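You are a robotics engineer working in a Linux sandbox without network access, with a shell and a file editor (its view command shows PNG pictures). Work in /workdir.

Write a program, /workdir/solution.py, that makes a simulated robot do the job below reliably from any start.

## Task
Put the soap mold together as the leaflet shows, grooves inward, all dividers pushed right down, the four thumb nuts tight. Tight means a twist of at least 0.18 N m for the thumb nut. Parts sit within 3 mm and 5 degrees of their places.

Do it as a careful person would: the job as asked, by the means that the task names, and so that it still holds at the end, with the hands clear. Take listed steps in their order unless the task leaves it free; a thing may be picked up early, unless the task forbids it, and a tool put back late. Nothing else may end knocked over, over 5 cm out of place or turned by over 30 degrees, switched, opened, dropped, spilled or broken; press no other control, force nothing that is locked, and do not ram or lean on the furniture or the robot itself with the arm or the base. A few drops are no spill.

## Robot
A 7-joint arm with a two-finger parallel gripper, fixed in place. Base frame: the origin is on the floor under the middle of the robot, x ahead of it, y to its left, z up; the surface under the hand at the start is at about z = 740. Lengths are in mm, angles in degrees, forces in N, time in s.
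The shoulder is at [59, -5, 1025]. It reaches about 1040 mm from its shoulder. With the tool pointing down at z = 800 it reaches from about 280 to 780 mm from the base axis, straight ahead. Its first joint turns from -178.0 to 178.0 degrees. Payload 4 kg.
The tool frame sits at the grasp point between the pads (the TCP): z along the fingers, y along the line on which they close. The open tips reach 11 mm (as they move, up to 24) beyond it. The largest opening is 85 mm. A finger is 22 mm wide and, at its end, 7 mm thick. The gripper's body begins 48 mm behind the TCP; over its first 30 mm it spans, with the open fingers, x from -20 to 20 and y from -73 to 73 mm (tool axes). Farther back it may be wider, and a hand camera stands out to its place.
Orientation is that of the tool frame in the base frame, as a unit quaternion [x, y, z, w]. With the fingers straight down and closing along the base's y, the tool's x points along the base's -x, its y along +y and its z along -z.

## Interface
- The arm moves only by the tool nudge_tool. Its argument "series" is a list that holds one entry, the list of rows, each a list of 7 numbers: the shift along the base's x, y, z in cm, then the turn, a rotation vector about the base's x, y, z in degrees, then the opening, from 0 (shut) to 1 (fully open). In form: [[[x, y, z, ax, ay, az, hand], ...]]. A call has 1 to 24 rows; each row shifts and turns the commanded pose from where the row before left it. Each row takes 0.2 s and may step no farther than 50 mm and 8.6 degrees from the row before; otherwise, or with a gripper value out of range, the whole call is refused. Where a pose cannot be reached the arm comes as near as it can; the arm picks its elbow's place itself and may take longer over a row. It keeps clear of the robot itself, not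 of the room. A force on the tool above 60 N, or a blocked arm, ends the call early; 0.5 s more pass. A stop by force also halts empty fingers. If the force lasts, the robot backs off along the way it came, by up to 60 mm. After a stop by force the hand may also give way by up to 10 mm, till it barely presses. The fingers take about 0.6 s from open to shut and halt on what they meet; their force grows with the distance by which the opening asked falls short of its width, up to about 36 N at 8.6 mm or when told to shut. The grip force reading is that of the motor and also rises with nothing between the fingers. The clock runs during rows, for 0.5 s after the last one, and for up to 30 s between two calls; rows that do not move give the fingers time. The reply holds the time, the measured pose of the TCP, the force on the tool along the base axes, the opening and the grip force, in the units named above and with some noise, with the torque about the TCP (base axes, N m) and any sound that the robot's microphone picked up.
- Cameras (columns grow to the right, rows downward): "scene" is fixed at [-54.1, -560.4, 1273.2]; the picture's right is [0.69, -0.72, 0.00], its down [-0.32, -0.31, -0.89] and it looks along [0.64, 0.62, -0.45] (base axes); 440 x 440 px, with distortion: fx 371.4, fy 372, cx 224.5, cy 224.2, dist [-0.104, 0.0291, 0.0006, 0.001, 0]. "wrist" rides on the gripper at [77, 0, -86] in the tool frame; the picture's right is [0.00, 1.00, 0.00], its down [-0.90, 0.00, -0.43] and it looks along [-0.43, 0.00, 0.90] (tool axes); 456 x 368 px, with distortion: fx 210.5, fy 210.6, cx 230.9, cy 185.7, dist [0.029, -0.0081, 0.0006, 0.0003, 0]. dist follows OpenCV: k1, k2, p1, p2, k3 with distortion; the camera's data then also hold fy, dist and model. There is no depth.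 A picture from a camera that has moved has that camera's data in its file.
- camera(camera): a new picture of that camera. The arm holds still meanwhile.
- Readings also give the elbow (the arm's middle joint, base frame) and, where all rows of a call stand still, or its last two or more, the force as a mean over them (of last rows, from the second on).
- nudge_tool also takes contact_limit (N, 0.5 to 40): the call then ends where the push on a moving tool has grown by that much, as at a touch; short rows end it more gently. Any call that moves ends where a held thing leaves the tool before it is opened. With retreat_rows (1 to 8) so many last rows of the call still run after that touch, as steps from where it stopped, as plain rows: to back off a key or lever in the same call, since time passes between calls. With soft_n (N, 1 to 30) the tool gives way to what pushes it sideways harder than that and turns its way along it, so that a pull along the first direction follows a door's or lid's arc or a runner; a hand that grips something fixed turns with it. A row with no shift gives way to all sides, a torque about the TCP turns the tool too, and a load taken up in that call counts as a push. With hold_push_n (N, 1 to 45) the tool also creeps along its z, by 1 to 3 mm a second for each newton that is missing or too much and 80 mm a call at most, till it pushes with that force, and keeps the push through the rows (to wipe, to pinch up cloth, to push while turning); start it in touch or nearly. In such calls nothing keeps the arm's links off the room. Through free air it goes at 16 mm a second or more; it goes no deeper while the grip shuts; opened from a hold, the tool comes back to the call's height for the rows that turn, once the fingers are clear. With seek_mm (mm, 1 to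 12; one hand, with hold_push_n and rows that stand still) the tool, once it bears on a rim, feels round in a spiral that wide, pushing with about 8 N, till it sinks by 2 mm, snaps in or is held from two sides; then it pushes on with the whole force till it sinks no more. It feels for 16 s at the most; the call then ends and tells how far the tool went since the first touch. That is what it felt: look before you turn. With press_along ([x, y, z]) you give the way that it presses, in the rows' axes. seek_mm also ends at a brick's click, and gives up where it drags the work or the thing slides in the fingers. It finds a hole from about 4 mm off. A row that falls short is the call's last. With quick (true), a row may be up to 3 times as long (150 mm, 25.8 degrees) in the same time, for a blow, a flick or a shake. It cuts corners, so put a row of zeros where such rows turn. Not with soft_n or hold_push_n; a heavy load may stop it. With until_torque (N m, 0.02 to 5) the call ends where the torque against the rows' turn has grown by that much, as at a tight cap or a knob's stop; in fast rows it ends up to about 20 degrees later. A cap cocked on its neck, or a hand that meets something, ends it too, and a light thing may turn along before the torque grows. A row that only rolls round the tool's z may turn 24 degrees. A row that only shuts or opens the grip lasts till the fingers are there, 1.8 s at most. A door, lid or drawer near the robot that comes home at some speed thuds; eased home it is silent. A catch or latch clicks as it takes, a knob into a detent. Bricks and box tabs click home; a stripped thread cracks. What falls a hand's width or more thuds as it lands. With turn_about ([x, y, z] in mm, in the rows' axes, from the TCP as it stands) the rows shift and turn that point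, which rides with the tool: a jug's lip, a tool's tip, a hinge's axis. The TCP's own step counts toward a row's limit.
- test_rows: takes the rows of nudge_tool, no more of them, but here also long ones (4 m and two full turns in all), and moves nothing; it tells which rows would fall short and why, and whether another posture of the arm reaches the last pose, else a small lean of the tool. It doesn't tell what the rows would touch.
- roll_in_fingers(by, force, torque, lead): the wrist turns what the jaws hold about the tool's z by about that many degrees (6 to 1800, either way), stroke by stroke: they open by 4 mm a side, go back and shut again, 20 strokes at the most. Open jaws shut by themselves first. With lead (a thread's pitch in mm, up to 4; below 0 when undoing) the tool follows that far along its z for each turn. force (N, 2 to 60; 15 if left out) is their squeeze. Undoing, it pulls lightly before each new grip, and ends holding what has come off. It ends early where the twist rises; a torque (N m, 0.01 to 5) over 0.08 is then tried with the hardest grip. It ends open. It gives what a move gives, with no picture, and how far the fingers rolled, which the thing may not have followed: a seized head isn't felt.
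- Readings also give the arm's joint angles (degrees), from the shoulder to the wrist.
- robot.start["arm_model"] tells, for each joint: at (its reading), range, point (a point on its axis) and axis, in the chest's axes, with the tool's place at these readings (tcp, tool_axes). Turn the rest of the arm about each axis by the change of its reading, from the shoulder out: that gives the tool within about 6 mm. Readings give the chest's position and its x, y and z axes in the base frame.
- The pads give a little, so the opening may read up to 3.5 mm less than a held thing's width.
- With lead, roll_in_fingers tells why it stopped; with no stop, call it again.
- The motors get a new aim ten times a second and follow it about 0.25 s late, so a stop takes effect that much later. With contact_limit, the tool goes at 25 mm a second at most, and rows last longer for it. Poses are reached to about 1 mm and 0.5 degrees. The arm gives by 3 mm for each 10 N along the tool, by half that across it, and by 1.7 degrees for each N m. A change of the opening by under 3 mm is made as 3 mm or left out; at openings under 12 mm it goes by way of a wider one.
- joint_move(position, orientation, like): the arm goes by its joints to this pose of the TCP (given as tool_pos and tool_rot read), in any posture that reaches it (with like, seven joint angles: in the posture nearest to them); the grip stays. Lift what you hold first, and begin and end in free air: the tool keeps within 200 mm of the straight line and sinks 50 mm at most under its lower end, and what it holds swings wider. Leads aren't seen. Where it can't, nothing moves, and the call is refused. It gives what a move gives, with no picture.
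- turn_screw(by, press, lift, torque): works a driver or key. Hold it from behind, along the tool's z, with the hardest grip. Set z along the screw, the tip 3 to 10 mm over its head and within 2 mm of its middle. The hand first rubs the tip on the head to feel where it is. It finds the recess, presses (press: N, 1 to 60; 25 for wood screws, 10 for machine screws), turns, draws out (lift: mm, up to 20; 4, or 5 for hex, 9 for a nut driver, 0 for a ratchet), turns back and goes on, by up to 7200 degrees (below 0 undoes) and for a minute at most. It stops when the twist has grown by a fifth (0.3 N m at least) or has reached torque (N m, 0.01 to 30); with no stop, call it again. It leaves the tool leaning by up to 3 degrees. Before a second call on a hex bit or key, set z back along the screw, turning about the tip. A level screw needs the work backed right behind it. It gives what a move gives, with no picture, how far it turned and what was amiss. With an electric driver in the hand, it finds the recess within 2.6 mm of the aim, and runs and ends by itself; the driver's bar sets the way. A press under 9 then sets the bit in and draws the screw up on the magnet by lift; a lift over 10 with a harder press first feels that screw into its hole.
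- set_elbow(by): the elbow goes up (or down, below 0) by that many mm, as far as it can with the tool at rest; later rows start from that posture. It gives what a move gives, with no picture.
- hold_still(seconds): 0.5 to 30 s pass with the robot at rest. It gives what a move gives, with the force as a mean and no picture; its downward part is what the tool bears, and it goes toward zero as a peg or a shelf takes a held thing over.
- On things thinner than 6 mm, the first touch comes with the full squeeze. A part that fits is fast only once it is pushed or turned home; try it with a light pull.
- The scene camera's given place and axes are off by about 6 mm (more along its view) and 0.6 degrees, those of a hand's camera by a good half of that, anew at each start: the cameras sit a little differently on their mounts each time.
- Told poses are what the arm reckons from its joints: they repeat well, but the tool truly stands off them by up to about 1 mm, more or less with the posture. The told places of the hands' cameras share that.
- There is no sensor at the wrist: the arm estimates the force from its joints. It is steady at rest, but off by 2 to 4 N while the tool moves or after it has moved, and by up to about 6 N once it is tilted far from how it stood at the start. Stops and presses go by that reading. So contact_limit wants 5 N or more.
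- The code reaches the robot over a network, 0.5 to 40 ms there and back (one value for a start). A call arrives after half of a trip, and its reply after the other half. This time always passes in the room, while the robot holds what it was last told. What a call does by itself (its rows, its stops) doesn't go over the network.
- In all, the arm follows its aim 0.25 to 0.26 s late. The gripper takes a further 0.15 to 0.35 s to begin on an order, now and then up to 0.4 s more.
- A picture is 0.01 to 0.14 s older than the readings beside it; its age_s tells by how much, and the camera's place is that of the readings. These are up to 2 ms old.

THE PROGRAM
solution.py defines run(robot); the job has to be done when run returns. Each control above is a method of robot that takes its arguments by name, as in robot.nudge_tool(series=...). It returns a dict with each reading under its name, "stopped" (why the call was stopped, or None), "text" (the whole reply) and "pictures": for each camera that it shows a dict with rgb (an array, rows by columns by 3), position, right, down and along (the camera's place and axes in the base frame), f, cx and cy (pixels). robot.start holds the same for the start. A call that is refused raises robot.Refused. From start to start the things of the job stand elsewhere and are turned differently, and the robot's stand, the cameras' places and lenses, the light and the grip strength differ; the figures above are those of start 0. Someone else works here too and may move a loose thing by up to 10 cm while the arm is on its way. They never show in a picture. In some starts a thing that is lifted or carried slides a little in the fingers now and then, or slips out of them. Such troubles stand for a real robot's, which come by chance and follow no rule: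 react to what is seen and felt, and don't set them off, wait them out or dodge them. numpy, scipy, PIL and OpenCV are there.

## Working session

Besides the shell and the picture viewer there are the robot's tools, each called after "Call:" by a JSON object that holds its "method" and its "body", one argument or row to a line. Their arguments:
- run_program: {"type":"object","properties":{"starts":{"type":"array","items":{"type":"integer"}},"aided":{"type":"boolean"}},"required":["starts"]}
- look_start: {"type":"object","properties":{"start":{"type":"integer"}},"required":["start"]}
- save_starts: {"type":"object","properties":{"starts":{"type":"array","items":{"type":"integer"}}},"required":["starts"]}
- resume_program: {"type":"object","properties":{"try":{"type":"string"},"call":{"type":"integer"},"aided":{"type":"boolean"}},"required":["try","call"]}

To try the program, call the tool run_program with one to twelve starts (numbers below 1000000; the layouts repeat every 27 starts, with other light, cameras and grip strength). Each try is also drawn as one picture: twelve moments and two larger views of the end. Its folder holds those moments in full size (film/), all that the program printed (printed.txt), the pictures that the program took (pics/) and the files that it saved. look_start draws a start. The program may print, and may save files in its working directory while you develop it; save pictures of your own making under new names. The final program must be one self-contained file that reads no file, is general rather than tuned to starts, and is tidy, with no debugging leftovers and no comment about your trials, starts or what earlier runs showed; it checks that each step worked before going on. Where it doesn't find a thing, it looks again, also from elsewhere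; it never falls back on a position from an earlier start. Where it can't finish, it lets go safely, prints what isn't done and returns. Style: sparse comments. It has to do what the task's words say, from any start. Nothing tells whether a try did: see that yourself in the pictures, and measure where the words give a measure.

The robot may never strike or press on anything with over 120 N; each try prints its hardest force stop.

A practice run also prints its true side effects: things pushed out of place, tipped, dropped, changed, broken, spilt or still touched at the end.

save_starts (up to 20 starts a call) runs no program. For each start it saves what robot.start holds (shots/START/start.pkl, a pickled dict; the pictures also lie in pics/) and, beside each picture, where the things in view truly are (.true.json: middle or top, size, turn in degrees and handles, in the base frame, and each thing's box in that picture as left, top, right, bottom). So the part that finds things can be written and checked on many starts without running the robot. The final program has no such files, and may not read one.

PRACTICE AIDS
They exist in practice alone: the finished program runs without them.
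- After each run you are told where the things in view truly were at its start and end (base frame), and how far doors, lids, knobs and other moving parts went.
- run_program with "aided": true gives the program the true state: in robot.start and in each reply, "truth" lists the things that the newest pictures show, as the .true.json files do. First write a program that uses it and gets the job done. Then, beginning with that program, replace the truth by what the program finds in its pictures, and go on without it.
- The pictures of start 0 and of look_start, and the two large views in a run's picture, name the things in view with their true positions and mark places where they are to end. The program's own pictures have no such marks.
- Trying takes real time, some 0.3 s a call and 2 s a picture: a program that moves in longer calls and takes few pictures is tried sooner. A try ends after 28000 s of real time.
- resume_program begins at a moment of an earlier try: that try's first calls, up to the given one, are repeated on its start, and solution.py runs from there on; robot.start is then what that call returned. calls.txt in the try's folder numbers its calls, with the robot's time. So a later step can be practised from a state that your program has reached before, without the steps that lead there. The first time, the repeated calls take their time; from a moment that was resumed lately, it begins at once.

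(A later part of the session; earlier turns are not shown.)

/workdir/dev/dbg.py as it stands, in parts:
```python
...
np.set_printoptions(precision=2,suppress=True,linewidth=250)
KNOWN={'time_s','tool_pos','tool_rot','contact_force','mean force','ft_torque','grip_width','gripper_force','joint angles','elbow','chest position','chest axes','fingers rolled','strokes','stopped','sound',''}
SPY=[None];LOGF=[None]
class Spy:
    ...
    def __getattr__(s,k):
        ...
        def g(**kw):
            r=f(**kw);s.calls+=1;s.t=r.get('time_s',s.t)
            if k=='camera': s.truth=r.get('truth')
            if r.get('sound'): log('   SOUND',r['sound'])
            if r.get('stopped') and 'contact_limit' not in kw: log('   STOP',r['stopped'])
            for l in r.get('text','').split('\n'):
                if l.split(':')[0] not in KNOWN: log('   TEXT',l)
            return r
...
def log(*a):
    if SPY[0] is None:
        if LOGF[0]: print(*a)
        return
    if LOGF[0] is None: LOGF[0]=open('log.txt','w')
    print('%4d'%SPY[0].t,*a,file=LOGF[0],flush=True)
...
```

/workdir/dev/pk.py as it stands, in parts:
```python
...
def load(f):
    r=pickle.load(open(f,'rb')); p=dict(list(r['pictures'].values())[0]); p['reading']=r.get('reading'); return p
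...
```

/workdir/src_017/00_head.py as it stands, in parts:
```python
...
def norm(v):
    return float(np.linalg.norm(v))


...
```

```bash
cd /workdir; for d in runs/017_*; do echo "--- $d"; grep -E "RETRY|TROUBLE|FAILED|PRESS|REGRIP|screwed|SOUND|STOP|pull |SHORT|TEXT" $d/log.txt | grep -v "twist at the wrist" | cut -c1-130 | head -24; grep "===" $d/log.txt | tail -1; done
```

```text
--- runs/017_start13
   6    TEXT taken
  11    TEXT joints allow a turn about the tool's z of: [320.0, -120.0]
  11    TEXT taken
  15    TEXT joints allow a turn about the tool's z of: [240.0, -260.0]
  15    TEXT taken
  19    TEXT joints allow a turn about the tool's z of: [100.0, -320.0]
  19    TEXT taken
  22    TEXT joints allow a turn about the tool's z of: [210.0, -220.0]
  22    TEXT taken
  25    TEXT joints allow a turn about the tool's z of: [250.0, -230.0]
  25    TEXT taken
  28    TEXT joints allow a turn about the tool's z of: [250.0, -210.0]
  28    TEXT taken
  30    TEXT joints allow a turn about the tool's z of: [270.0, -260.0]
  30    TEXT taken
  32    TEXT joints allow a turn about the tool's z of: [130.0, -270.0]
  32    TEXT taken
  34    TEXT joints allow a turn about the tool's z of: [220.0, -260.0]
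  34    TEXT taken
  36    TEXT joints allow a turn about the tool's z of: [190.0, -240.0]
  36    TEXT taken
  37    TEXT joints allow a turn about the tool's z of: [210.0, -240.0]
  37    TEXT taken
  50    TEXT joints allow a turn about the tool's z of: [220.0, -250.0]
1749 === seat 14 nut call 697
--- runs/017_start14
   7    TEXT taken
  11    TEXT joints allow a turn about the tool's z of: [320.0, -120.0]
  11    TEXT taken
  16    TEXT joints allow a turn about the tool's z of: [240.0, -260.0]
  16    TEXT taken
  20    TEXT joints allow a turn about the tool's z of: [110.0, -330.0]
  20    TEXT taken
  23    TEXT joints allow a turn about the tool's z of: [220.0, -230.0]
  23    TEXT taken
  26    TEXT joints allow a turn about the tool's z of: [260.0, -230.0]
  26    TEXT taken
  27    TEXT joints allow a turn about the tool's z of: [250.0, -210.0]
  27    TEXT taken
  29    TEXT joints allow a turn about the tool's z of: [180.0, -160.0]
  29    TEXT taken
  32    TEXT joints allow a turn about the tool's z of: [120.0, -220.0]
  32    TEXT taken
  33    TEXT joints allow a turn about the tool's z of: [220.0, -260.0]
  33    TEXT taken
  35    TEXT joints allow a turn about the tool's z of: [200.0, -250.0]
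  35    TEXT taken
  37    TEXT joints allow a turn about the tool's z of: [210.0, -250.0]
  37    TEXT taken
  49    TEXT joints allow a turn about the tool's z of: [220.0, -270.0]
 912 === seat 12 nut call 515
--- runs/017_start16
   6    TEXT taken
  11    TEXT joints allow a turn about the tool's z of: [300.0, -100.0]
  11    TEXT taken
  15    TEXT joints allow a turn about the tool's z of: [230.0, -250.0]
  15    TEXT taken
  19    TEXT joints allow a turn about the tool's z of: [90.0, -310.0]
  19    TEXT taken
  22    TEXT joints allow a turn about the tool's z of: [200.0, -210.0]
  22    TEXT taken
  25    TEXT joints allow a turn about the tool's z of: [240.0, -230.0]
  25    TEXT taken
  27    TEXT joints allow a turn about the tool's z of: [240.0, -200.0]
  27    TEXT taken
  30    TEXT joints allow a turn about the tool's z of: [250.0, -250.0]
  30    TEXT taken
  32    TEXT joints allow a turn about the tool's z of: [230.0, -260.0]
  32    TEXT taken
  34    TEXT joints allow a turn about the tool's z of: [210.0, -250.0]
  34    TEXT taken
  35    TEXT joints allow a turn about the tool's z of: [180.0, -230.0]
  35    TEXT taken
  38    TEXT joints allow a turn about the tool's z of: [200.0, -230.0]
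  38    TEXT taken
  49    TEXT joints allow a turn about the tool's z of: [200.0, -240.0]
1903 === seat 14 nut call 817
--- runs/017_start18
   7    TEXT taken
  11    TEXT joints allow a turn about the tool's z of: [310.0, -120.0]
  11    TEXT taken
  15    TEXT joints allow a turn about the tool's z of: [230.0, -260.0]
  15    TEXT taken
  20    TEXT joints allow a turn about the tool's z of: [90.0, -330.0]
  20    TEXT taken
  23    TEXT joints allow a turn about the tool's z of: [200.0, -230.0]
  23    TEXT taken
  25    TEXT joints allow a turn about the tool's z of: [250.0, -240.0]
  25    TEXT taken
  27    TEXT joints allow a turn about the tool's z of: [250.0, -210.0]
  27    TEXT taken
  29    TEXT joints allow a turn about the tool's z of: [170.0, -170.0]
  29    TEXT taken
  32    TEXT joints allow a turn about the tool's z of: [180.0, -270.0]
  32    TEXT taken
  34    TEXT joints allow a turn about the tool's z of: [210.0, -260.0]
  34    TEXT taken
  36    TEXT joints allow a turn about the tool's z of: [190.0, -240.0]
  36    TEXT taken
  38    TEXT joints allow a turn about the tool's z of: [200.0, -240.0]
  38    TEXT taken
  52    TEXT joints allow a turn about the tool's z of: [210.0, -250.0]
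1794 === seat 14 nut call 731
--- runs/017_start19
   8    TEXT taken
  12    TEXT joints allow a turn about the tool's z of: [310.0, -120.0]
  12    TEXT taken
  16    TEXT joints allow a turn about the tool's z of: [230.0, -260.0]
  16    TEXT taken
  20    TEXT joints allow a turn about the tool's z of: [100.0, -330.0]
  20    TEXT taken
  24    TEXT joints allow a turn about the tool's z of: [210.0, -230.0]
  24    TEXT taken
  26    TEXT joints allow a turn about the tool's z of: [250.0, -230.0]
  26    TEXT taken
  28    TEXT joints allow a turn about the tool's z of: [250.0, -210.0]
  28    TEXT taken
  30    TEXT joints allow a turn about the tool's z of: [170.0, -170.0]
  30    TEXT taken
  33    TEXT joints allow a turn about the tool's z of: [120.0, -230.0]
  33    TEXT taken
  35    TEXT joints allow a turn about the tool's z of: [210.0, -260.0]
  35    TEXT taken
  36    TEXT joints allow a turn about the tool's z of: [190.0, -240.0]
  36    TEXT taken
  38    TEXT joints allow a turn about the tool's z of: [200.0, -250.0]
  38    TEXT taken
  51    TEXT joints allow a turn about the tool's z of: [210.0, -250.0]
1764 === seat 14 nut call 693
--- runs/017_start2
   8    TEXT taken
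  13    TEXT joints allow a turn about the tool's z of: [300.0, -100.0]
  13    TEXT taken
  17    TEXT joints allow a turn about the tool's z of: [230.0, -250.0]
  17    TEXT taken
  21    TEXT joints allow a turn about the tool's z of: [90.0, -310.0]
  21    TEXT taken
  25    TEXT joints allow a turn about the tool's z of: [190.0, -210.0]
  25    TEXT taken
  27    TEXT joints allow a turn about the tool's z of: [240.0, -230.0]
  27    TEXT taken
  29    TEXT joints allow a turn about the tool's z of: [240.0, -200.0]
  29    TEXT taken
  31    TEXT joints allow a turn about the tool's z of: [250.0, -250.0]
  31    TEXT taken
  33    TEXT joints allow a turn about the tool's z of: [230.0, -260.0]
  33    TEXT taken
  35    TEXT joints allow a turn about the tool's z of: [210.0, -250.0]
  35    TEXT taken
  37    TEXT joints allow a turn about the tool's z of: [180.0, -230.0]
  37    TEXT taken
  40    TEXT joints allow a turn about the tool's z of: [200.0, -230.0]
  40    TEXT taken
  52    TEXT joints allow a turn about the tool's z of: [210.0, -240.0]
1774 === seat 14 nut call 702
--- runs/017_start20
   7    TEXT taken
  11    TEXT joints allow a turn about the tool's z of: [290.0, -110.0]
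  11    TEXT taken
  16    TEXT joints allow a turn about the tool's z of: [220.0, -260.0]
  16    TEXT taken
  20    TEXT joints allow a turn about the tool's z of: [80.0, -310.0]
  20    TEXT taken
  23    TEXT joints allow a turn about the tool's z of: [190.0, -210.0]
  23    TEXT taken
  26    TEXT joints allow a turn about the tool's z of: [240.0, -230.0]
  26    TEXT taken
  27    TEXT joints allow a turn about the tool's z of: [240.0, -210.0]
  27    TEXT taken
  30    TEXT joints allow a turn about the tool's z of: [240.0, -250.0]
  30    TEXT taken
  31    TEXT joints allow a turn about the tool's z of: [220.0, -260.0]
  31    TEXT taken
  33    TEXT joints allow a turn about the tool's z of: [200.0, -240.0]
  33    TEXT taken
  35    TEXT joints allow a turn about the tool's z of: [170.0, -220.0]
  35    TEXT taken
  36    TEXT joints allow a turn about the tool's z of: [190.0, -230.0]
  36    TEXT taken
  48    TEXT joints allow a turn about the tool's z of: [200.0, -240.0]
1908 === seat 14 nut call 794
--- runs/017_start21
   9    TEXT taken
  13    TEXT joints allow a turn about the tool's z of: [310.0, -110.0]
  13    TEXT taken
  17    TEXT joints allow a turn about the tool's z of: [230.0, -260.0]
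  17    TEXT taken
  21    TEXT joints allow a turn about the tool's z of: [90.0, -320.0]
  21    TEXT taken
  25    TEXT joints allow a turn about the tool's z of: [200.0, -220.0]
  25    TEXT taken
  27    TEXT joints allow a turn about the tool's z of: [250.0, -230.0]
  27    TEXT taken
  29    TEXT joints allow a turn about the tool's z of: [250.0, -210.0]
  29    TEXT taken
  31    TEXT joints allow a turn about the tool's z of: [180.0, -170.0]
  31    TEXT taken
  33    TEXT joints allow a turn about the tool's z of: [130.0, -270.0]
  33    TEXT taken
  35    TEXT joints allow a turn about the tool's z of: [210.0, -250.0]
  35    TEXT taken
  37    TEXT joints allow a turn about the tool's z of: [190.0, -240.0]
  37    TEXT taken
  38    TEXT joints allow a turn about the tool's z of: [200.0, -240.0]
  38    TEXT taken
  52    TEXT joints allow a turn about the tool's z of: [210.0, -250.0]
1900 === seat 14 nut call 785
--- runs/017_start4
   8    TEXT taken
  12    TEXT joints allow a turn about the tool's z of: [310.0, -140.0]
  12    TEXT taken
  17    TEXT joints allow a turn about the tool's z of: [220.0, -280.0]
  17    TEXT taken
  21    TEXT joints allow a turn about the tool's z of: [90.0, -350.0]
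  21    TEXT taken
  24    TEXT joints allow a turn about the tool's z of: [210.0, -250.0]
  24    TEXT taken
  27    TEXT joints allow a turn about the tool's z of: [250.0, -250.0]
  27    TEXT taken
  28    TEXT joints allow a turn about the tool's z of: [260.0, -220.0]
  28    TEXT taken
  31    TEXT joints allow a turn about the tool's z of: [170.0, -190.0]
  31    TEXT taken
  33    TEXT joints allow a turn about the tool's z of: [100.0, -280.0]
  33    TEXT taken
  34    TEXT joints allow a turn about the tool's z of: [210.0, -270.0]
  34    TEXT taken
  36    TEXT joints allow a turn about the tool's z of: [180.0, -240.0]
  36    TEXT taken
  37    TEXT joints allow a turn about the tool's z of: [200.0, -250.0]
  37    TEXT taken
  50    TEXT joints allow a turn about the tool's z of: [220.0, -270.0]
1879 === seat 14 nut call 794
--- runs/017_start7
   9    TEXT taken
  13    TEXT joints allow a turn about the tool's z of: [290.0, -120.0]
  13    TEXT taken
  17    TEXT joints allow a turn about the tool's z of: [210.0, -270.0]
  17    TEXT taken
  21    TEXT joints allow a turn about the tool's z of: [80.0, -320.0]
  21    TEXT taken
  25    TEXT joints allow a turn about the tool's z of: [190.0, -220.0]
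  25    TEXT taken
  27    TEXT joints allow a turn about the tool's z of: [240.0, -240.0]
  27    TEXT taken
  29    TEXT joints allow a turn about the tool's z of: [250.0, -220.0]
  29    TEXT taken
  31    TEXT joints allow a turn about the tool's z of: [150.0, -200.0]
  31    TEXT taken
  33    TEXT joints allow a turn about the tool's z of: [180.0, -270.0]
  33    TEXT taken
  35    TEXT joints allow a turn about the tool's z of: [200.0, -250.0]
  35    TEXT taken
  37    TEXT joints allow a turn about the tool's z of: [170.0, -230.0]
  37    TEXT taken
  40    TEXT joints allow a turn about the tool's z of: [190.0, -230.0]
  40    TEXT taken
  50    TEXT joints allow a turn about the tool's z of: [200.0, -240.0]
1923 === seat 14 nut call 803
```

```bash
cd /workdir
sed -i "s/'sound',''}/'sound','','taken',\"joints allow a turn about the tool's z of\"}/" dev/dbg.py
cat > dev/ev.sh <<'EOF'
#!/bin/bash
cd /workdir; for d in runs/$1_start${2:-*}; do echo "--- $d"; grep -vE "TEXT (taken|joints)|twist at the wrist" $d/log.txt | grep -E "RETRY|TROUBLE|FAILED|PRESS [^n]|REGRIP|screwed.*False|SOUND|STOP|SHORT|TEXT|lay nut" | cut -c1-${W:-120} | head -${N:-14}; done
EOF
chmod +x dev/ev.sh; dev/ev.sh 017; for s in 2 4 7 13 16 18 19 20 21; do echo $s $(grep probe runs/017_start$s/log.txt | awk '{ if ($3=="cmd") printf "%.0f:%s ", $6,$7; else printf "%s %.2f ", $3,$4}'); done
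```

```text
--- runs/017_start13
  68    TEXT stopped in row 11: the force on the tool changed by as much as was asked; the commanded pose now lies on th
  94    TEXT stopped in row 16: the force on the tool changed by as much as was asked; the commanded pose now lies on th
 120   lay nut 0.22983652855773332 180.0
 125    TEXT stopped in row 8: the force on the tool changed by as much as was asked; the commanded pose now lies on the
 172    TEXT stopped in row 11: the force on the tool changed by as much as was asked; the commanded pose now lies on th
 229    TEXT stopped in row 11: the force on the tool changed by as much as was asked; the commanded pose now lies on th
 276    TEXT stopped in row 11: the force on the tool changed by as much as was asked; the commanded pose now lies on th
 323    TEXT stopped in row 11: the force on the tool changed by as much as was asked; the commanded pose now lies on th
 373    TEXT stopped in row 11: the force on the tool changed by as much as was asked; the commanded pose now lies on th
 423    TEXT stopped in row 11: the force on the tool changed by as much as was asked; the commanded pose now lies on th
 470    TEXT stopped in row 11: the force on the tool changed by as much as was asked; the commanded pose now lies on th
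 517    TEXT stopped in row 11: the force on the tool changed by as much as was asked; the commanded pose now lies on th
 565    TEXT stopped in row 7: the force on the tool changed by as much as was asked; the commanded pose now lies on the
 644    TEXT stopped in row 7: the force on the tool changed by as much as was asked; the commanded pose now lies on the
--- runs/017_start14
  68    TEXT stopped in row 11: the force on the tool changed by as much as was asked; the commanded pose now lies on th
 138    TEXT stopped in row 11: the force on the tool changed by as much as was asked; the commanded pose now lies on th
 246    TEXT stopped in row 11: the force on the tool changed by as much as was asked; the commanded pose now lies on th
 295    TEXT stopped in row 11: the force on the tool changed by as much as was asked; the commanded pose now lies on th
 344    TEXT stopped in row 11: the force on the tool changed by as much as was asked; the commanded pose now lies on th
 395    TEXT stopped in row 11: the force on the tool changed by as much as was asked; the commanded pose now lies on th
 447    TEXT stopped in row 11: the force on the tool changed by as much as was asked; the commanded pose now lies on th
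 495    TEXT stopped in row 11: the force on the tool changed by as much as was asked; the commanded pose now lies on th
 543    TEXT stopped in row 11: the force on the tool changed by as much as was asked; the commanded pose now lies on th
 593    TEXT stopped in row 7: the force on the tool changed by as much as was asked; the commanded pose now lies on the
 650    TEXT stopped in row 7: the force on the tool changed by as much as was asked; the commanded pose now lies on the
 706    TEXT stopped in row 8: the force on the tool changed by as much as was asked; the commanded pose now lies on the
 899    TEXT out of reach, approached as far as the arm can: row 9 (row 9: joint 6, 7 at its end (1 is at the shoulder);
 899    SHORT [   6.9   -45.4     0.1    27.97   -8.32 -107.93] houlder); short by 3.0 mm and 7.0 degrees)
--- runs/017_start16
  67    TEXT stopped in row 11: the force on the tool changed by as much as was asked; the commanded pose now lies on th
 119   lay nut 0.22258651546260974 180.0
 142   lay nut 0.10002532923533819 180.0
 149    TEXT stopped in row 8: the force on the tool changed by as much as was asked; the commanded pose now lies on the
 168   lay nut 0.1214821926830787 180.0
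 174    TEXT stopped in row 8: the force on the tool changed by as much as was asked; the commanded pose now lies on the
 225    TEXT stopped in row 11: the force on the tool changed by as much as was asked; the commanded pose now lies on th
 280    TEXT stopped in row 11: the force on the tool changed by as much as was asked; the commanded pose now lies on th
 326    TEXT stopped in row 11: the force on the tool changed by as much as was asked; the commanded pose now lies on th
 371    TEXT stopped in row 11: the force on the tool changed by as much as was asked; the commanded pose now lies on th
 422    TEXT stopped in row 11: the force on the tool changed by as much as was asked; the commanded pose now lies on th
 471    TEXT stopped in row 11: the force on the tool changed by as much as was asked; the commanded pose now lies on th
 519    TEXT stopped in row 11: the force on the tool changed by as much as was asked; the commanded pose now lies on th
 570    TEXT stopped in row 11: the force on the tool changed by as much as was asked; the commanded pose now lies on th
--- runs/017_start18
  70    TEXT stopped in row 11: the force on the tool changed by as much as was asked; the commanded pose now lies on th
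 149    TEXT stopped in row 11: the force on the tool changed by as much as was asked; the commanded pose now lies on th
 206    TEXT stopped in row 11: the force on the tool changed by as much as was asked; the commanded pose now lies on th
 223    TEXT stopped in row 14: the force on the tool changed by as much as was asked; the commanded pose now lies on th
 225    TEXT stopped in row 5: the force on the tool changed by as much as was asked; the commanded pose now lies on the
 228    TEXT stopped in row 5: the force on the tool changed by as much as was asked; the commanded pose now lies on the
 230    TEXT stopped in row 5: the force on the tool changed by as much as was asked; the commanded pose now lies on the
 230    FAILED {'name': 'mold end', 'centre': [608.0, 236.0, 790.0], 'size': [173.0, 10.0, 45.0], 'yaw': 178.0, 'tilt': 
 243    TEXT stopped in row 10: the force on the tool changed by as much as was asked; the commanded pose now lies on th
 295    TEXT stopped in row 11: the force on the tool changed by as much as was asked; the commanded pose now lies on th
 343    TEXT stopped in row 11: the force on the tool changed by as much as was asked; the commanded pose now lies on th
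 394    TEXT stopped in row 11: the force on the tool changed by as much as was asked; the commanded pose now lies on th
 436    STOP stopped in row 4: the held thing left the tool; the commanded pose is now the measured one
 436    TEXT stopped in row 4: the held thing left the tool; the commanded pose is now the measured one
--- runs/017_start19
  69    TEXT stopped in row 11: the force on the tool changed by as much as was asked; the commanded pose now lies on th
 129    TEXT stopped in row 11: the force on the tool changed by as much as was asked; the commanded pose now lies on th
 187    TEXT stopped in row 11: the force on the tool changed by as much as was asked; the commanded pose now lies on th
 237    TEXT stopped in row 11: the force on the tool changed by as much as was asked; the commanded pose now lies on th
 284    TEXT stopped in row 11: the force on the tool changed by as much as was asked; the commanded pose now lies on th
 334    TEXT stopped in row 11: the force on the tool changed by as much as was asked; the commanded pose now lies on th
 383    TEXT stopped in row 11: the force on the tool changed by as much as was asked; the commanded pose now lies on th
 431    TEXT stopped in row 11: the force on the tool changed by as much as was asked; the commanded pose now lies on th
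 478    TEXT stopped in row 11: the force on the tool changed by as much as was asked; the commanded pose now lies on th
 526    TEXT stopped in row 7: the force on the tool changed by as much as was asked; the commanded pose now lies on the
 593 RETRY the fingers missed the batten
 594    SHORT [-1.    1.1  -5.8   0.56 -0.07  0.38] 76.4, 57.0]
 597    SHORT [ 1.2  -1.8   5.4  -0.34  0.24  0.01] 90.4, 61.2]
 630    TEXT stopped in row 7: the force on the tool changed by as much as was asked; the commanded pose now lies on the
--- runs/017_start2
  71    TEXT stopped in row 11: the force on the tool changed by as much as was asked; the commanded pose now lies on th
 154    TEXT stopped in row 11: the force on the tool changed by as much as was asked; the commanded pose now lies on th
 211    TEXT stopped in row 11: the force on the tool changed by as much as was asked; the commanded pose now lies on th
 259    TEXT stopped in row 11: the force on the tool changed by as much as was asked; the commanded pose now lies on th
 306    TEXT stopped in row 11: the force on the tool changed by as much as was asked; the commanded pose now lies on th
 356    TEXT stopped in row 11: the force on the tool changed by as much as was asked; the commanded pose now lies on th
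 406    TEXT stopped in row 11: the force on the tool changed by as much as was asked; the commanded pose now lies on th
 453    TEXT stopped in row 11: the force on the tool changed by as much as was asked; the commanded pose now lies on th
 501    TEXT stopped in row 11: the force on the tool changed by as much as was asked; the commanded pose now lies on th
 548    TEXT stopped in row 7: the force on the tool changed by as much as was asked; the commanded pose now lies on the
 656    FAILED {'name': 'clamp batten', 'centre': [633.0, 218.0, 819.0], 'size': [34.0, 204.0, 10.0], 'yaw': -88.0, 'til
 669    TEXT stopped in row 7: the force on the tool changed by as much as was asked; the commanded pose now lies on the
 674    REGRIP 34.0
 677    TEXT stopped in row 5: the force on the tool changed by as much as was asked; the commanded pose now lies on the
--- runs/017_start20
  66    TEXT stopped in row 11: the force on the tool changed by as much as was asked; the commanded pose now lies on th
 115   lay nut 0.3408035174445878 180.0
 121    TEXT stopped in row 8: the force on the tool changed by as much as was asked; the commanded pose now lies on the
 140   lay nut 0.11619642622200727 180.0
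 147    TEXT stopped in row 8: the force on the tool changed by as much as was asked; the commanded pose now lies on the
 164   lay nut 0.3411619090937631 180.0
 170    TEXT stopped in row 8: the force on the tool changed by as much as was asked; the commanded pose now lies on the
 187   lay nut 0.644891455413353 180.0
 194    TEXT stopped in row 8: the force on the tool changed by as much as was asked; the commanded pose now lies on the
 252    TEXT stopped in row 11: the force on the tool changed by as much as was asked; the commanded pose now lies on th
 308    TEXT stopped in row 11: the force on the tool changed by as much as was asked; the commanded pose now lies on th
 354    TEXT stopped in row 11: the force on the tool changed by as much as was asked; the commanded pose now lies on th
 400    TEXT stopped in row 11: the force on the tool changed by as much as was asked; the commanded pose now lies on th
 448    TEXT stopped in row 11: the force on the tool changed by as much as was asked; the commanded pose now lies on th
--- runs/017_start21
  71    TEXT stopped in row 11: the force on the tool changed by as much as was asked; the commanded pose now lies on th
 123   lay nut 0.11434873360623089 180.0
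 128    TEXT stopped in row 8: the force on the tool changed by as much as was asked; the commanded pose now lies on the
 176    TEXT stopped in row 11: the force on the tool changed by as much as was asked; the commanded pose now lies on th
 254    TEXT stopped in row 11: the force on the tool changed by as much as was asked; the commanded pose now lies on th
 302    TEXT stopped in row 11: the force on the tool changed by as much as was asked; the commanded pose now lies on th
 351    TEXT stopped in row 11: the force on the tool changed by as much as was asked; the commanded pose now lies on th
 400    TEXT stopped in row 11: the force on the tool changed by as much as was asked; the commanded pose now lies on th
 453    TEXT stopped in row 11: the force on the tool changed by as much as was asked; the commanded pose now lies on th
 469    TEXT stopped in row 13: the force on the tool changed by as much as was asked; the commanded pose now lies on th
 472    TEXT stopped in row 5: the force on the tool changed by as much as was asked; the commanded pose now lies on the
 475    TEXT stopped in row 5: the force on the tool changed by as much as was asked; the commanded pose now lies on the
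 477    TEXT stopped in row 5: the force on the tool changed by as much as was asked; the commanded pose now lies on the
 480    TEXT stopped in row 5: the force on the tool changed by as much as was asked; the commanded pose now lies on the
--- runs/017_start4
  68    TEXT stopped in row 6: the force on the tool changed by as much as was asked; the commanded pose now lies on the
  73    REGRIP 20.0
  76    TEXT stopped in row 4: the force on the tool changed by as much as was asked; the commanded pose now lies on the
 135    TEXT stopped in row 11: the force on the tool changed by as much as was asked; the commanded pose now lies on th
 193    TEXT stopped in row 11: the force on the tool changed by as much as was asked; the commanded pose now lies on th
 209    TEXT stopped in row 14: the force on the tool changed by as much as was asked; the commanded pose now lies on th
 211    TEXT stopped in row 5: the force on the tool changed by as much as was asked; the commanded pose now lies on the
 214    TEXT stopped in row 5: the force on the tool changed by as much as was asked; the commanded pose now lies on the
 216    TEXT stopped in row 5: the force on the tool changed by as much as was asked; the commanded pose now lies on the
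 216    FAILED {'name': 'mold end', 'centre': [542.0, 293.0, 790.0], 'size': [173.0, 10.0, 45.0], 'yaw': -175.0, 'tilt':
 229    TEXT stopped in row 9: the force on the tool changed by as much as was asked; the commanded pose now lies on the
 281    TEXT stopped in row 11: the force on the tool changed by as much as was asked; the commanded pose now lies on th
 323    TEXT stopped in row 7: the force on the tool changed by as much as was asked; the commanded pose now lies on the
 325    TEXT stopped in row 4: the force on the tool changed by as much as was asked; the commanded pose now lies on the
--- runs/017_start7
  70    TEXT stopped in row 11: the force on the tool changed by as much as was asked; the commanded pose now lies on th
  95    TEXT stopped in row 16: the force on the tool changed by as much as was asked; the commanded pose now lies on th
 121   lay nut 0.0007494372350178262 180.0
 127    TEXT stopped in row 8: the force on the tool changed by as much as was asked; the commanded pose now lies on the
 146   lay nut 0.0032833283963650426 180.0
 153    TEXT stopped in row 8: the force on the tool changed by as much as was asked; the commanded pose now lies on the
 170   lay nut 0.3387138473769183 180.0
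 178    TEXT stopped in row 8: the force on the tool changed by as much as was asked; the commanded pose now lies on the
 219    STOP stopped in row 4: the held thing left the tool; the commanded pose is now the measured one
 219    TEXT stopped in row 4: the held thing left the tool; the commanded pose is now the measured one
 219 RETRY a part slipped out of the fingers
 261    TEXT stopped in row 11: the force on the tool changed by as much as was asked; the commanded pose now lies on th
 316    TEXT stopped in row 11: the force on the tool changed by as much as was asked; the commanded pose now lies on th
 364    TEXT stopped in row 11: the force on the tool changed by as much as was asked; the commanded pose now lies on th
2 open 0.17 shut -0.07 -1:-0.13 -2:-0.12 -3:-0.14 -4:-0.28 -6:0.17 -8:0.14 -10:0.08 -12:0.27 -14:0.16 -16:0.07 -18:0.10 -20:0.09 -22:0.03 -24:0.00 -26:-0.01 -28:0.09 -30:0.17 -32:0.14 -30:0.08 -28:0.17 -26:0.12 -24:0.27 -22:0.26 -20:0.37 -18:0.28 -16:0.32 -14:0.39 -12:0.49 -10:0.37 -8:0.26 -6:0.26 -6:0.30 -4:0.20 -4:0.29 -3:0.22 -2:0.28 -0:0.26 0:0.30 1:0.37 2:0.20 4:0.17 open 0.12
4 open -0.09 shut 0.04 -1:-0.12 -2:-0.21 -3:-0.11 -4:-0.07 -6:-0.19 -8:-0.01 -10:-0.25 -12:-0.11 -14:-0.14 -16:-0.09 -18:-0.07 -20:-0.07 -22:-0.10 -24:-0.10 -26:-0.15 -28:-0.08 -30:-0.26 -32:-0.15 -30:-0.00 -28:0.03 -26:0.04 -24:0.02 -22:0.04 -20:-0.10 -18:0.03 -16:0.04 -14:0.27 -12:0.05 -11:0.05 -9:0.04 -6:0.15 -5:0.26 -4:0.06 -3:0.30 -3:0.11 -1:0.17 -1:0.17 0:0.21 2:-0.00 2:0.08 3:0.07 open -0.21
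7 open 0.08 shut 0.24 -1:-0.02 -2:0.07 -3:-0.01 -4:0.02 -6:0.29 -8:0.13 -10:0.10 -12:0.17 -14:-0.14 -16:0.23 -18:0.09 -20:0.08 -22:-0.05 -24:-0.11 -26:0.02 -28:-0.06 -30:-0.04 -32:0.01 -30:0.01 -28:-0.03 -26:-0.01 -24:0.03 -22:-0.05 -20:0.03 -18:0.09 -16:0.07 -14:0.27 -12:-0.05 -10:0.09 -8:0.19 -6:-0.01 -5:0.30 -4:0.12 -3:-0.05 -2:0.23 -1:0.23 0:-0.04 1:-0.04 2:-0.04 3:0.16 4:0.21 open -0.01
13 open 0.24 shut 0.10 -1:-0.07 -2:0.05 -3:0.02 -4:-0.04 -6:0.04 -8:-0.06 -10:-0.01 -12:0.17 -14:0.16 -16:-0.06 -18:0.11 -20:-0.06 -22:-0.08 -24:-0.08 -26:0.10 -28:-0.04 -30:0.14 -32:0.12 -30:0.03 -28:0.00 -26:0.08 -24:0.22 -22:0.40 -20:0.20 -18:0.21 -16:0.28 -15:0.24 -13:0.30 -11:0.56 -9:0.33 -7:0.34 -6:0.26 -5:0.52 -4:0.43 -3:0.30 -2:0.29 -1:0.43 0:0.30 1:0.48 2:0.17 3:0.32 open 0.15
16 open 0.05 shut -0.04 -1:-0.04 -2:-0.16 -3:-0.14 -4:-0.12 -6:-0.02 -8:-0.26 -10:-0.18 -12:-0.08 -14:-0.23 -16:-0.12 -18:-0.11 -20:-0.05 -22:-0.07 -24:-0.09 -26:-0.15 -28:-0.14 -30:-0.21 -32:-0.25 -30:-0.23 -28:-0.21 -26:-0.10 -24:-0.14 -22:-0.08 -20:-0.04 -18:-0.06 -16:-0.10 -14:-0.18 -12:-0.04 -10:0.01 -8:-0.18 -6:-0.16 -5:-0.07 -4:-0.20 -3:-0.23 -2:-0.29 -1:-0.06 -0:-0.14 1:-0.14 2:-0.23 3:-0.14 4:-0.19 open -0.12
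18 open 0.14 shut 0.09 -1:-0.04 -2:-0.01 -3:-0.02 -4:0.07 -6:0.21 -8:0.21 -10:0.26 -12:0.22 -14:0.19 -16:-0.01 -18:0.03 -20:-0.26 -22:-0.18 -24:-0.27 -26:-0.07 -28:-0.03 -30:0.04 -32:0.17 -30:0.33 -28:0.27 -26:0.34 -24:0.21 -23:0.26 -20:0.37 -18:0.23 -17:-0.01 -14:-0.08 -13:0.10 -10:0.30 -8:-0.06 -7:0.19 -5:0.19 -5:0.20 -4:0.05 -2:0.17 -2:0.09 -0:0.15 1:0.10 2:0.10 3:0.03 4:0.26 open 0.01
19 open 0.14 shut 0.17 -1:0.17 -2:0.14 -3:0.14 -4:0.12 -6:0.14 -8:0.23 -10:0.16 -12:0.25 -14:0.32 -16:0.25 -18:0.12 -20:-0.08 -22:-0.11 -24:-0.10 -26:0.08 -28:-0.12 -30:-0.09 -32:0.00 -30:0.12 -28:0.23 -26:0.39 -24:0.36 -22:0.28 -20:0.48 -18:0.31 -17:0.51 -14:0.71 -13:0.66 -10:0.52 -8:0.60 -7:0.56 -5:0.59 -4:0.55 -4:0.50 -2:0.46 -2:0.30 -0:0.48 0:0.54 2:0.43 3:0.46 4:0.49 open 0.25
20 open 0.16 shut 0.13 -1:-0.21 -2:-0.20 -3:-0.25 -4:-0.11 -6:0.00 -8:0.15 -10:-0.09 -12:0.38 -14:-0.01 -16:0.30 -18:0.18 -20:0.26 -22:0.18 -24:0.06 -26:-0.09 -28:-0.19 -30:0.15 -32:0.01 -30:0.12 -28:0.46 -26:0.32 -24:0.34 -22:0.15 -20:0.43 -18:0.32 -16:0.60 -14:0.37 -12:0.62 -10:0.30 -8:0.21 -6:0.35 -5:0.61 -5:0.54 -4:0.45 -3:0.39 -2:0.27 -0:0.49 1:0.48 2:0.52 3:0.29 4:0.59 open 0.07
21 open -0.04 shut 0.02 -1:-0.05 -2:-0.04 -3:0.12 -4:0.10 -6:0.01 -8:0.07 -10:0.01 -12:-0.13 -14:0.04 -16:-0.10 -17:-0.17 -20:0.12 -22:-0.20 -24:-0.33 -26:-0.17 -28:-0.14 -30:-0.11 -32:0.04 -30:-0.07 -28:-0.10 -26:0.10 -24:0.17 -22:-0.07 -20:0.14 -18:0.05 -16:0.14 -14:0.15 -12:0.22 -10:0.17 -8:0.26 -6:0.22 -5:0.33 -4:0.20 -3:0.45 -2:0.21 -1:0.18 -0:0.09 1:0.20 2:0.38 3:0.35 4:0.12 open -0.08
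```

```bash
cd /workdir && sed -i 's/TEXT (taken|joints)/TEXT (taken|joints|stopped)/' dev/ev.sh && sed -i "s/if l.split(':')\[0\] not in KNOWN/if l.split(':')[0] not in KNOWN and not l.startswith('stopped')/" dev/dbg.py; for s in 2 4 7 13 16 18 19 20 21; do echo $s $(grep "probe cmd" runs/017_start$s/log.txt | awk '{ printf "%.0f:%.1f ", $4,$4-$6}'); done
cat > dev/t21.py <<'EOF'
import pickle,glob,re,sys,numpy as np
for d in sorted(glob.glob('runs/%s_*'%sys.argv[1])):
    L=open(d+'/log.txt').read().split('\n');out=[];n=0
    for i,l in enumerate(L):
        m=re.search(r' view (\d+)',l)
        if m: n=int(m.group(1))
        if "true {'name': 'thumb nut'" in l: y0=float(re.search(r"'yaw': ([-\d.]+)",l).group(1));rolls=[]
        m=re.search(r'roll 720 ([\d.]+) .*\[(.*)\] (.*)',l)
        if m: rolls.append(float(m.group(1)));p=np.array(m.group(2).split(),float);last=float(m.group(3))
        if 'screwed' in l:
            try: tr=pickle.load(open(d+'/v%03d.pkl'%(n+1),'rb'))['truth']
            except: continue
            t=min([t for t in tr if t['name']=='thumb nut'],key=lambda t:np.linalg.norm(np.array(t['centre'])[:2]-p[:2]))
            out.append('%d:%s'%(sum(rolls),'%+d'%((t['yaw']-y0+180)%360-180) if sum(rolls)>1000 else 'y%d'%t['yaw'])+('(y%d)'%t['yaw'] if sum(rolls)>1000 else ''));rolls=[]
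    print(d[5:],*out)
EOF
python3 dev/t21.py 017
```

```text
2 -1:-0.3 -2:-0.4 -3:-0.3 -4:0.0 -6:-0.2 -8:-0.2 -10:-0.4 -12:-0.3 -14:-0.3 -16:-0.2 -18:-0.1 -20:-0.2 -22:-0.0 -24:-0.1 -26:-0.1 -28:-0.1 -30:0.1 -32:0.1 -30:0.1 -28:0.1 -26:0.0 -24:0.1 -22:0.1 -20:0.1 -18:0.2 -16:0.4 -14:0.3 -12:0.3 -10:0.4 -8:0.4 -6:0.4 -5:0.5 -4:0.5 -3:0.5 -2:0.6 -1:0.5 0:0.4 1:0.6 2:0.6 3:0.5 4:0.4
4 -1:0.1 -2:0.1 -3:0.1 -4:0.1 -6:0.2 -8:0.3 -10:0.3 -12:0.3 -14:-0.0 -16:0.4 -18:0.3 -20:0.0 -22:0.0 -24:-0.0 -26:-0.1 -28:-0.2 -30:-0.0 -32:-0.1 -30:0.3 -28:0.3 -26:0.1 -24:0.4 -22:0.4 -20:0.4 -18:0.5 -16:0.3 -14:0.5 -12:0.4 -10:0.6 -8:0.6 -6:0.5 -5:0.5 -4:0.5 -3:0.3 -2:0.5 -1:0.3 -0:0.6 1:0.5 2:0.3 3:0.6 4:0.6
7 -1:-0.2 -2:-0.2 -3:-0.1 -4:-0.1 -6:0.1 -8:-0.1 -10:-0.1 -12:-0.1 -14:-0.2 -16:-0.2 -18:0.1 -20:0.1 -22:-0.3 -24:-0.1 -26:0.1 -28:-0.2 -30:-0.4 -32:-0.1 -30:-0.0 -28:-0.1 -26:-0.1 -24:-0.1 -22:0.2 -20:0.1 -18:-0.2 -16:-0.2 -14:-0.1 -12:-0.2 -10:-0.1 -8:-0.1 -6:0.1 -5:0.1 -4:-0.1 -3:-0.1 -2:0.1 -1:0.1 -0:-0.0 1:0.2 2:-0.1 3:-0.0 4:0.0
13 -1:-0.1 -2:0.2 -3:-0.1 -4:0.2 -6:0.0 -8:-0.1 -10:-0.2 -12:-0.0 -14:-0.1 -16:-0.1 -18:0.2 -20:-0.1 -22:0.0 -24:0.0 -26:-0.0 -28:0.0 -30:0.1 -32:0.2 -30:0.3 -28:0.3 -26:0.1 -24:0.2 -22:0.3 -20:0.3 -18:0.4 -16:0.4 -14:0.6 -12:0.7 -10:0.6 -8:0.6 -6:0.6 -5:0.6 -4:0.6 -3:0.5 -2:0.6 -1:0.6 -0:0.6 1:0.7 2:0.6 3:0.9 4:0.5
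16 -1:-0.1 -2:-0.1 -3:-0.2 -4:-0.2 -6:0.0 -8:-0.1 -10:-0.1 -12:0.0 -14:-0.1 -16:-0.1 -18:0.1 -20:0.1 -22:-0.0 -24:-0.0 -26:-0.1 -28:0.0 -30:-0.0 -32:-0.2 -30:0.4 -28:0.0 -26:-0.1 -24:-0.0 -22:0.1 -20:-0.1 -18:0.0 -16:0.3 -14:-0.3 -12:0.2 -10:-0.0 -8:-0.1 -6:0.2 -5:0.2 -4:0.2 -3:0.2 -2:0.1 -1:0.3 0:0.2 1:0.2 2:0.0 3:0.1 4:0.0
18 -1:0.2 -2:0.2 -3:-0.0 -4:0.3 -6:0.2 -8:0.3 -10:0.3 -12:0.4 -14:0.2 -16:0.3 -18:-0.1 -20:-0.0 -22:-0.2 -24:0.0 -26:-0.1 -28:-0.2 -30:-0.1 -32:-0.2 -30:0.4 -28:0.4 -26:0.4 -24:0.3 -22:0.5 -20:0.1 -18:0.3 -16:0.6 -14:0.4 -12:0.6 -10:0.4 -8:0.3 -6:0.6 -5:0.3 -4:0.5 -3:0.6 -2:0.5 -1:0.5 -0:0.1 1:0.4 2:0.3 3:0.2 4:0.5
19 -1:-0.1 -2:-0.1 -3:0.1 -4:0.0 -6:0.3 -8:-0.0 -10:0.3 -12:0.3 -14:0.5 -16:0.1 -18:-0.3 -20:-0.1 -22:-0.4 -24:-0.1 -26:-0.2 -28:-0.4 -30:-0.4 -32:-0.3 -30:0.1 -28:0.3 -26:0.4 -24:0.3 -22:0.2 -20:0.4 -18:0.4 -16:0.6 -14:0.3 -12:0.6 -10:0.4 -8:0.3 -6:0.5 -5:0.5 -4:0.4 -3:0.6 -2:0.4 -1:0.7 0:0.5 1:0.6 2:0.4 3:0.4 4:0.2
20 -1:-0.2 -2:-0.1 -3:-0.3 -4:-0.3 -6:-0.3 -8:-0.1 -10:-0.0 -12:-0.0 -14:0.0 -16:0.2 -18:0.0 -20:0.2 -22:0.1 -24:-0.1 -26:-0.4 -28:-0.2 -30:-0.1 -32:-0.2 -30:-0.1 -28:0.1 -26:0.1 -24:0.0 -22:0.2 -20:0.3 -18:0.4 -16:0.2 -14:0.4 -12:0.2 -10:0.4 -8:0.3 -6:0.2 -5:0.3 -4:0.5 -3:0.6 -2:0.6 -1:0.5 -0:0.5 1:0.4 2:0.3 3:0.4 4:0.3
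21 -1:-0.1 -2:-0.1 -3:0.3 -4:-0.1 -6:0.2 -8:0.3 -10:0.1 -12:-0.2 -14:-0.3 -16:-0.4 -18:-0.5 -20:-0.3 -22:-0.4 -24:-0.3 -26:-0.4 -28:-0.4 -30:-0.0 -32:-0.2 -30:-0.0 -28:0.2 -26:-0.1 -24:-0.0 -22:0.1 -20:0.2 -18:0.0 -16:0.1 -14:0.3 -12:0.0 -10:0.2 -8:0.2 -6:0.1 -5:0.2 -4:0.5 -3:0.2 -2:0.5 -1:0.3 -0:0.2 1:0.4 2:0.4 3:0.2 4:0.1
017_start13 2171:-15(y148) 2162:-18(y64) 2162:-15(y68) 2162:-25(y-50) 11:y125 1:y56 8:y68 17:y-54
017_start14
017_start16 2133:-23(y-155) 2162:-17(y-122) 2140:-14(y-3) 2168:-28(y129) 2:y-148 1:y-124 1:y-10 1:y138
017_start18 2162:-13(y-141) 2171:-18(y93) 2187:-23(y-179) 2162:-23(y-167) 18:y-156 21:y85 2:y176 11:y-170
017_start19 2171:-32(y160) 2161:-24(y54) 2162:-15(y-153) 2171:-16(y0) 22:y158 11:y51 11:y-158 17:y-1
017_start2 2181:-18(y-121) 2215:-18(y-112) 2171:-23(y-73) 2171:-30(y-14) 1:y-135 1:y-125 16:y-70 32:y-18
017_start20 2168:-26(y35) 2177:-27(y82) 2181:-15(y-122) 2162:-21(y-175) 17:y32 40:y73 1:y-134 1:y-166
017_start21 2171:-17(y-22) 2160:-20(y154) 2162:-17(y119) 2171:-19(y-101) 33:y-30 2:y152 11:y113 43:y-118
017_start4 2162:-21(y38) 2205:-16(y78) 2205:-15(y-76) 2200:-29(y113) 22:y36 1:y67 56:y-89 2:y112
017_start7 2162:-9(y-137) 2161:-21(y-31) 2171:-26(y-89) 2171:-30(y-167) 17:y-144 8:y-25 1:y-90 17:y-168
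```

```bash
cd /workdir && dev/ev.sh 017
```

```text
--- runs/017_start13
 120   lay nut 0.22983652855773332 180.0
 713   lay nut 0.4347785401299037 152.0
1428   lay nut 2.5027309977046515 165.0
--- runs/017_start14
 899    TEXT out of reach, approached as far as the arm can: row 9 (row 9: joint 6, 7 at its end (1 is at the shoulder);
 899    SHORT [   6.9   -45.4     0.1    27.97   -8.32 -107.93] houlder); short by 3.0 mm and 7.0 degrees)
 899 RETRY the arm was stopped on its way
 901    TEXT out of reach, approached as far as the arm can: row 1 (row 1: joint 6, 7 at its end (1 is at the shoulder);
 901    SHORT [   8.5   -54.6   -35.2    37.1    -6.35 -129.7 ] houlder); short by 1.0 mm and 3.0 degrees)
 901 RETRY the arm was stopped on its way
 904    TEXT out of reach, approached as far as the arm can: row 1 (row 1: joint 6, 7 at its end (1 is at the shoulder);
 904    SHORT [   9.6   -54.    -35.1    37.1    -6.34 -129.69] houlder); short by 1.0 mm and 3.0 degrees)
 904 RETRY the arm was stopped on its way
 906    TEXT out of reach, approached as far as the arm can: row 1 (row 1: joint 6, 7 at its end (1 is at the shoulder);
 906    SHORT [  10.1   -53.4   -35.1    37.1    -6.34 -129.69] houlder); short by 1.0 mm and 3.0 degrees)
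 906 RETRY the arm was stopped on its way
 908    TEXT out of reach, approached as far as the arm can: row 1 (row 1: joint 6, 7 at its end (1 is at the shoulder);
 908    SHORT [  10.2   -53.4   -36.2    36.97   -6.49 -129.14] houlder); short by 1.0 mm and 3.0 degrees)
--- runs/017_start16
 119   lay nut 0.22258651546260974 180.0
 142   lay nut 0.10002532923533819 180.0
 168   lay nut 0.1214821926830787 180.0
 665    SHORT [-0.5   0.1  -3.7   0.31 -0.05 -0.32] ow: [307.2, -207.9, 1295.1]
 665 RETRY the arm was stopped on its way
 704 RETRY the batten is not where it was
1046   lay nut 2.873119305820727 165.0
1308    STOP stopped in row 9: the held thing left the tool; the commanded pose is now the measured one
1308    TEXT heard: thud
1308 RETRY a part slipped out of the fingers
1577   lay nut 0.16410982994330048 152.0
--- runs/017_start18
 230    FAILED {'name': 'mold end', 'centre': [608.0, 236.0, 790.0], 'size': [173.0, 10.0, 45.0], 'yaw': 178.0, 'tilt': 
 436    STOP stopped in row 4: the held thing left the tool; the commanded pose is now the measured one
 436 RETRY a part slipped out of the fingers
 578    FAILED {'name': 'cross divider', 'centre': [604.0, 77.0, 822.0], 'size': [162.0, 4.0, 45.0], 'yaw': -2.0, 'tilt'
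 765   lay nut 0.2993187693829565 165.0
--- runs/017_start19
 593 RETRY the fingers missed the batten
 594    SHORT [-1.    1.1  -5.8   0.56 -0.07  0.38] 76.4, 57.0]
 597    SHORT [ 1.2  -1.8   5.4  -0.34  0.24  0.01] 90.4, 61.2]
1175   lay nut 0.05749934898847929 165.0
1439   lay nut 9.610306493141579 152.0
--- runs/017_start2
 656    FAILED {'name': 'clamp batten', 'centre': [633.0, 218.0, 819.0], 'size': [34.0, 204.0, 10.0], 'yaw': -88.0, 'til
 674    REGRIP 34.0
--- runs/017_start20
 115   lay nut 0.3408035174445878 180.0
 140   lay nut 0.11619642622200727 180.0
 164   lay nut 0.3411619090937631 180.0
 187   lay nut 0.644891455413353 180.0
 535    STOP stopped in row 4: the held thing left the tool; the commanded pose is now the measured one
 535 RETRY a part slipped out of the fingers
 772    FAILED {'name': 'clamp batten', 'centre': [614.0, 275.0, 817.0], 'size': [34.0, 204.0, 10.0], 'yaw': 90.0, 'tilt
 791    REGRIP 34.0
--- runs/017_start21
 123   lay nut 0.11434873360623089 180.0
 500    FAILED {'name': 'cross divider', 'centre': [633.0, 95.0, 789.0], 'size': [162.0, 4.0, 45.0], 'yaw': 2.0, 'tilt':
 834    FAILED {'name': 'clamp batten', 'centre': [637.0, -33.0, 817.0], 'size': [34.0, 204.0, 10.0], 'yaw': -89.0, 'til
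 851    REGRIP 33.9
--- runs/017_start4
  73    REGRIP 20.0
 216    FAILED {'name': 'mold end', 'centre': [542.0, 293.0, 790.0], 'size': [173.0, 10.0, 45.0], 'yaw': -175.0, 'tilt':
 329    FAILED {'name': 'mold end', 'centre': [561.0, 64.0, 817.0], 'size': [173.0, 10.0, 45.0], 'yaw': 4.0, 'tilt': 12,
 347    REGRIP 10.1
 404   PRESS end [0.08 0.08]
 516    FAILED {'name': 'long divider', 'centre': [526.0, 178.0, 830.0], 'size': [226.0, 4.0, 45.0], 'yaw': 95.0, 'tilt'
 767 RETRY the batten is not where it was
 810    REGRIP 34.0
1552   lay nut 10.993220582464716 152.0
--- runs/017_start7
 121   lay nut 0.0007494372350178262 180.0
 146   lay nut 0.0032833283963650426 180.0
 170   lay nut 0.3387138473769183 180.0
 219    STOP stopped in row 4: the held thing left the tool; the commanded pose is now the measured one
 219 RETRY a part slipped out of the fingers
 644    STOP stopped in row 1: the force on the tool passed its limit at 60 N (the readings are from after the stop); th
 644    TEXT stops so far: 1, the hardest at 60 N
 644 RETRY the fingers missed the batten
 645    TEXT stops so far: 1, the hardest at 60 N
 647    TEXT stops so far: 1, the hardest at 60 N
 651    TEXT stops so far: 1, the hardest at 60 N
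 653    TEXT stops so far: 1, the hardest at 60 N
 658    TEXT stops so far: 1, the hardest at 60 N
 660    TEXT stops so far: 1, the hardest at 60 N
```

```bash
cd /workdir && python3 dev/t21.py 016; grep -E "roll|screwed" runs/017_start16/log.txt | grep -v TEXT | cut -c1-150 | sed 's/the twist at the wrist rose to the torque asked for/TQ/'; python3 - <<'EOF'
import pickle
d=pickle.load(open('/workdir/runs/017_start16/v090.pkl','rb'))
for t in d['truth']: print(t)
EOF
ls runs/017_start16 | grep -v pkl; tail -5 runs/017_start16/calls.txt | cut -c1-300
```

```text
016_start1 2120:+1(y153) 2161:+0(y-84)
016_start10 2135:-2(y113) 2162:+1(y-4)
016_start14 2120:+0(y-33)
016_start22 2135:-1(y67)
 892   roll 720 720.0 None [541.4 225.1 850.8] -179.48208003504737
 951   roll 720 720.0 None [540.2 225.2 852.8] 179.65070815824043
1022   roll 720 693.0 TQ [540.2 225.2 850.1] -160.09579455768838
1022   screwed 0.07499999999999996 True
1144   roll 720 720.0 None [726.9 -31.2 850.5] 0.26271312724918516
1204   roll 720 720.0 None [727.1 -31.2 853.2] 0.35481473643565664
1272   roll 720 720.0 None [727.7 -31.3 851.1] 0.8795009504791835
1285   roll 720 2.0 TQ [727.9 -31.4 850. ] -6.211035007015653
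1285   screwed -0.1 True
1413   roll 720 720.0 None [724.5 227.3 850.8] 0.3547241484613437
1474   roll 720 720.0 None [725.  227.5 852.2] 0.006211514914951977
1543   roll 720 700.0 TQ [724.6 227.4 850.6] 0.9320644079723195
1543   screwed 0.05555555555555558 True
1669   roll 720 720.0 None [541.9 -32.6 850.3] 179.76505749558066
1728   roll 720 720.0 None [541.7 -33.  852.3] -179.96783108881368
1787   roll 720 720.0 None [542.2 -32.7 850.8] 179.80650315963152
1809   roll 720 8.0 TQ [542.4 -33.1 850.1] -23.51551647016055
1809   screwed -0.1 True
1839   roll 720 2.0 TQ [539.5 225.1 850. ] -2.7910966700271445
1839   screwed 0.665090581710183 True
1868   roll 720 1.0 TQ [724.9 -31.  850.1] -8.309726363706716
1868   screwed 0.5504872762019432 True
1897   roll 720 1.0 TQ [722.5 226.6 850.8] -5.545981838601676
1897   screwed 0.4636881442869708 True
1926   roll 720 1.0 TQ [541.2 -32.5 850.1] -0.8351943253965999
1926   screwed 0.7506007482053519 True
{'name': 'mold base', 'centre': [634.0, 97.0, 793.0], 'size': [300.0, 204.0, 88.0], 'yaw': -89.0, 'tilt': 0, 'foot_top_z': [749.0, 837.0]}
{'name': 'grooved side', 'centre': [541.0, 97.0, 789.0], 'size': [300.0, 20.0, 45.0], 'yaw': -89.0, 'tilt': 0, 'foot_top_z': [767.0, 812.0]}
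{'name': 'mold end', 'centre': [631.0, 213.0, 789.0], 'size': [173.0, 10.0, 45.0], 'yaw': -180.0, 'tilt': 0, 'foot_top_z': [767.0, 812.0]}
{'name': 'long divider', 'centre': [660.0, 99.0, 789.0], 'size': [226.0, 4.0, 45.0], 'yaw': 91.0, 'tilt': 0, 'foot_top_z': [767.0, 812.0]}
{'name': 'grooved side', 'centre': [726.0, 98.0, 789.0], 'size': [300.0, 20.0, 45.0], 'yaw': 90.0, 'tilt': 0, 'foot_top_z': [767.0, 812.0]}
{'name': 'mold end', 'centre': [634.0, -17.0, 789.0], 'size': [173.0, 10.0, 45.0], 'yaw': 0.0, 'tilt': 0, 'foot_top_z': [767.0, 812.0]}
{'name': 'long divider', 'centre': [604.0, 98.0, 789.0], 'size': [226.0, 4.0, 45.0], 'yaw': 91.0, 'tilt': 0, 'foot_top_z': [767.0, 812.0]}
{'name': 'clamp batten', 'centre': [721.0, -381.0, 752.0], 'size': [34.0, 204.0, 10.0], 'yaw': -14.0, 'tilt': 4, 'foot_top_z': [740.0, 763.0]}
{'name': 'cross divider', 'centre': [632.0, 98.0, 789.0], 'size': [162.0, 4.0, 45.0], 'yaw': 1.0, 'tilt': 1, 'foot_top_z': [767.0, 812.0]}
{'name': 'cross divider', 'centre': [632.0, 154.0, 789.0], 'size': [162.0, 4.0, 45.0], 'yaw': 1.0, 'tilt': 0, 'foot_top_z': [767.0, 812.0]}
{'name': 'cross divider', 'centre': [633.0, 42.0, 789.0], 'size': [162.0, 4.0, 45.0], 'yaw': 0.0, 'tilt': 0, 'foot_top_z': [767.0, 812.0]}
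{'name': 'thumb nut', 'centre': [535.0, 487.0, 756.0], 'size': [28.0, 28.0, 15.0], 'yaw': -170.0, 'tilt': 0, 'foot_top_z': [749.0, 764.0]}
{'name': 'thumb nut', 'centre': [525.0, 417.0, 756.0], 'size': [28.0, 28.0, 15.0], 'yaw': -168.0, 'tilt': 0, 'foot_top_z': [749.0, 764.0]}
{'name': 'thumb nut', 'centre': [524.0, -194.0, 756.0], 'size': [28.0, 28.0, 15.0], 'yaw': -8.0, 'tilt': 0, 'foot_top_z': [749.0, 764.0]}
{'name': 'thumb nut', 'centre': [485.0, -24.0, 749.0], 'size': [28.0, 28.0, 15.0], 'yaw': -123.0, 'tilt': 17, 'foot_top_z': [737.0, 762.0]}
{'name': 'stock room door lever', 'centre': [597.0, -608.0, 1021.0], 'handles': [[630.0, -531.0, 1022.0]], 'moves': 'turns', 'axis': [0.03, 1.0, 0.0], 'pivot': [558.0, -587.0, 1020.0], 'now': -0.0, 'shut_open': [0.0, 40.0]}
calls.txt
film
film.png
log.txt
pics
printed.txt
solution.py
960 2046.6 s nudge_tool
961 2048.7 s nudge_tool
962 2049.6 s nudge_tool
963 2050.5 s nudge_tool
964 2051.2 s nudge_tool
```

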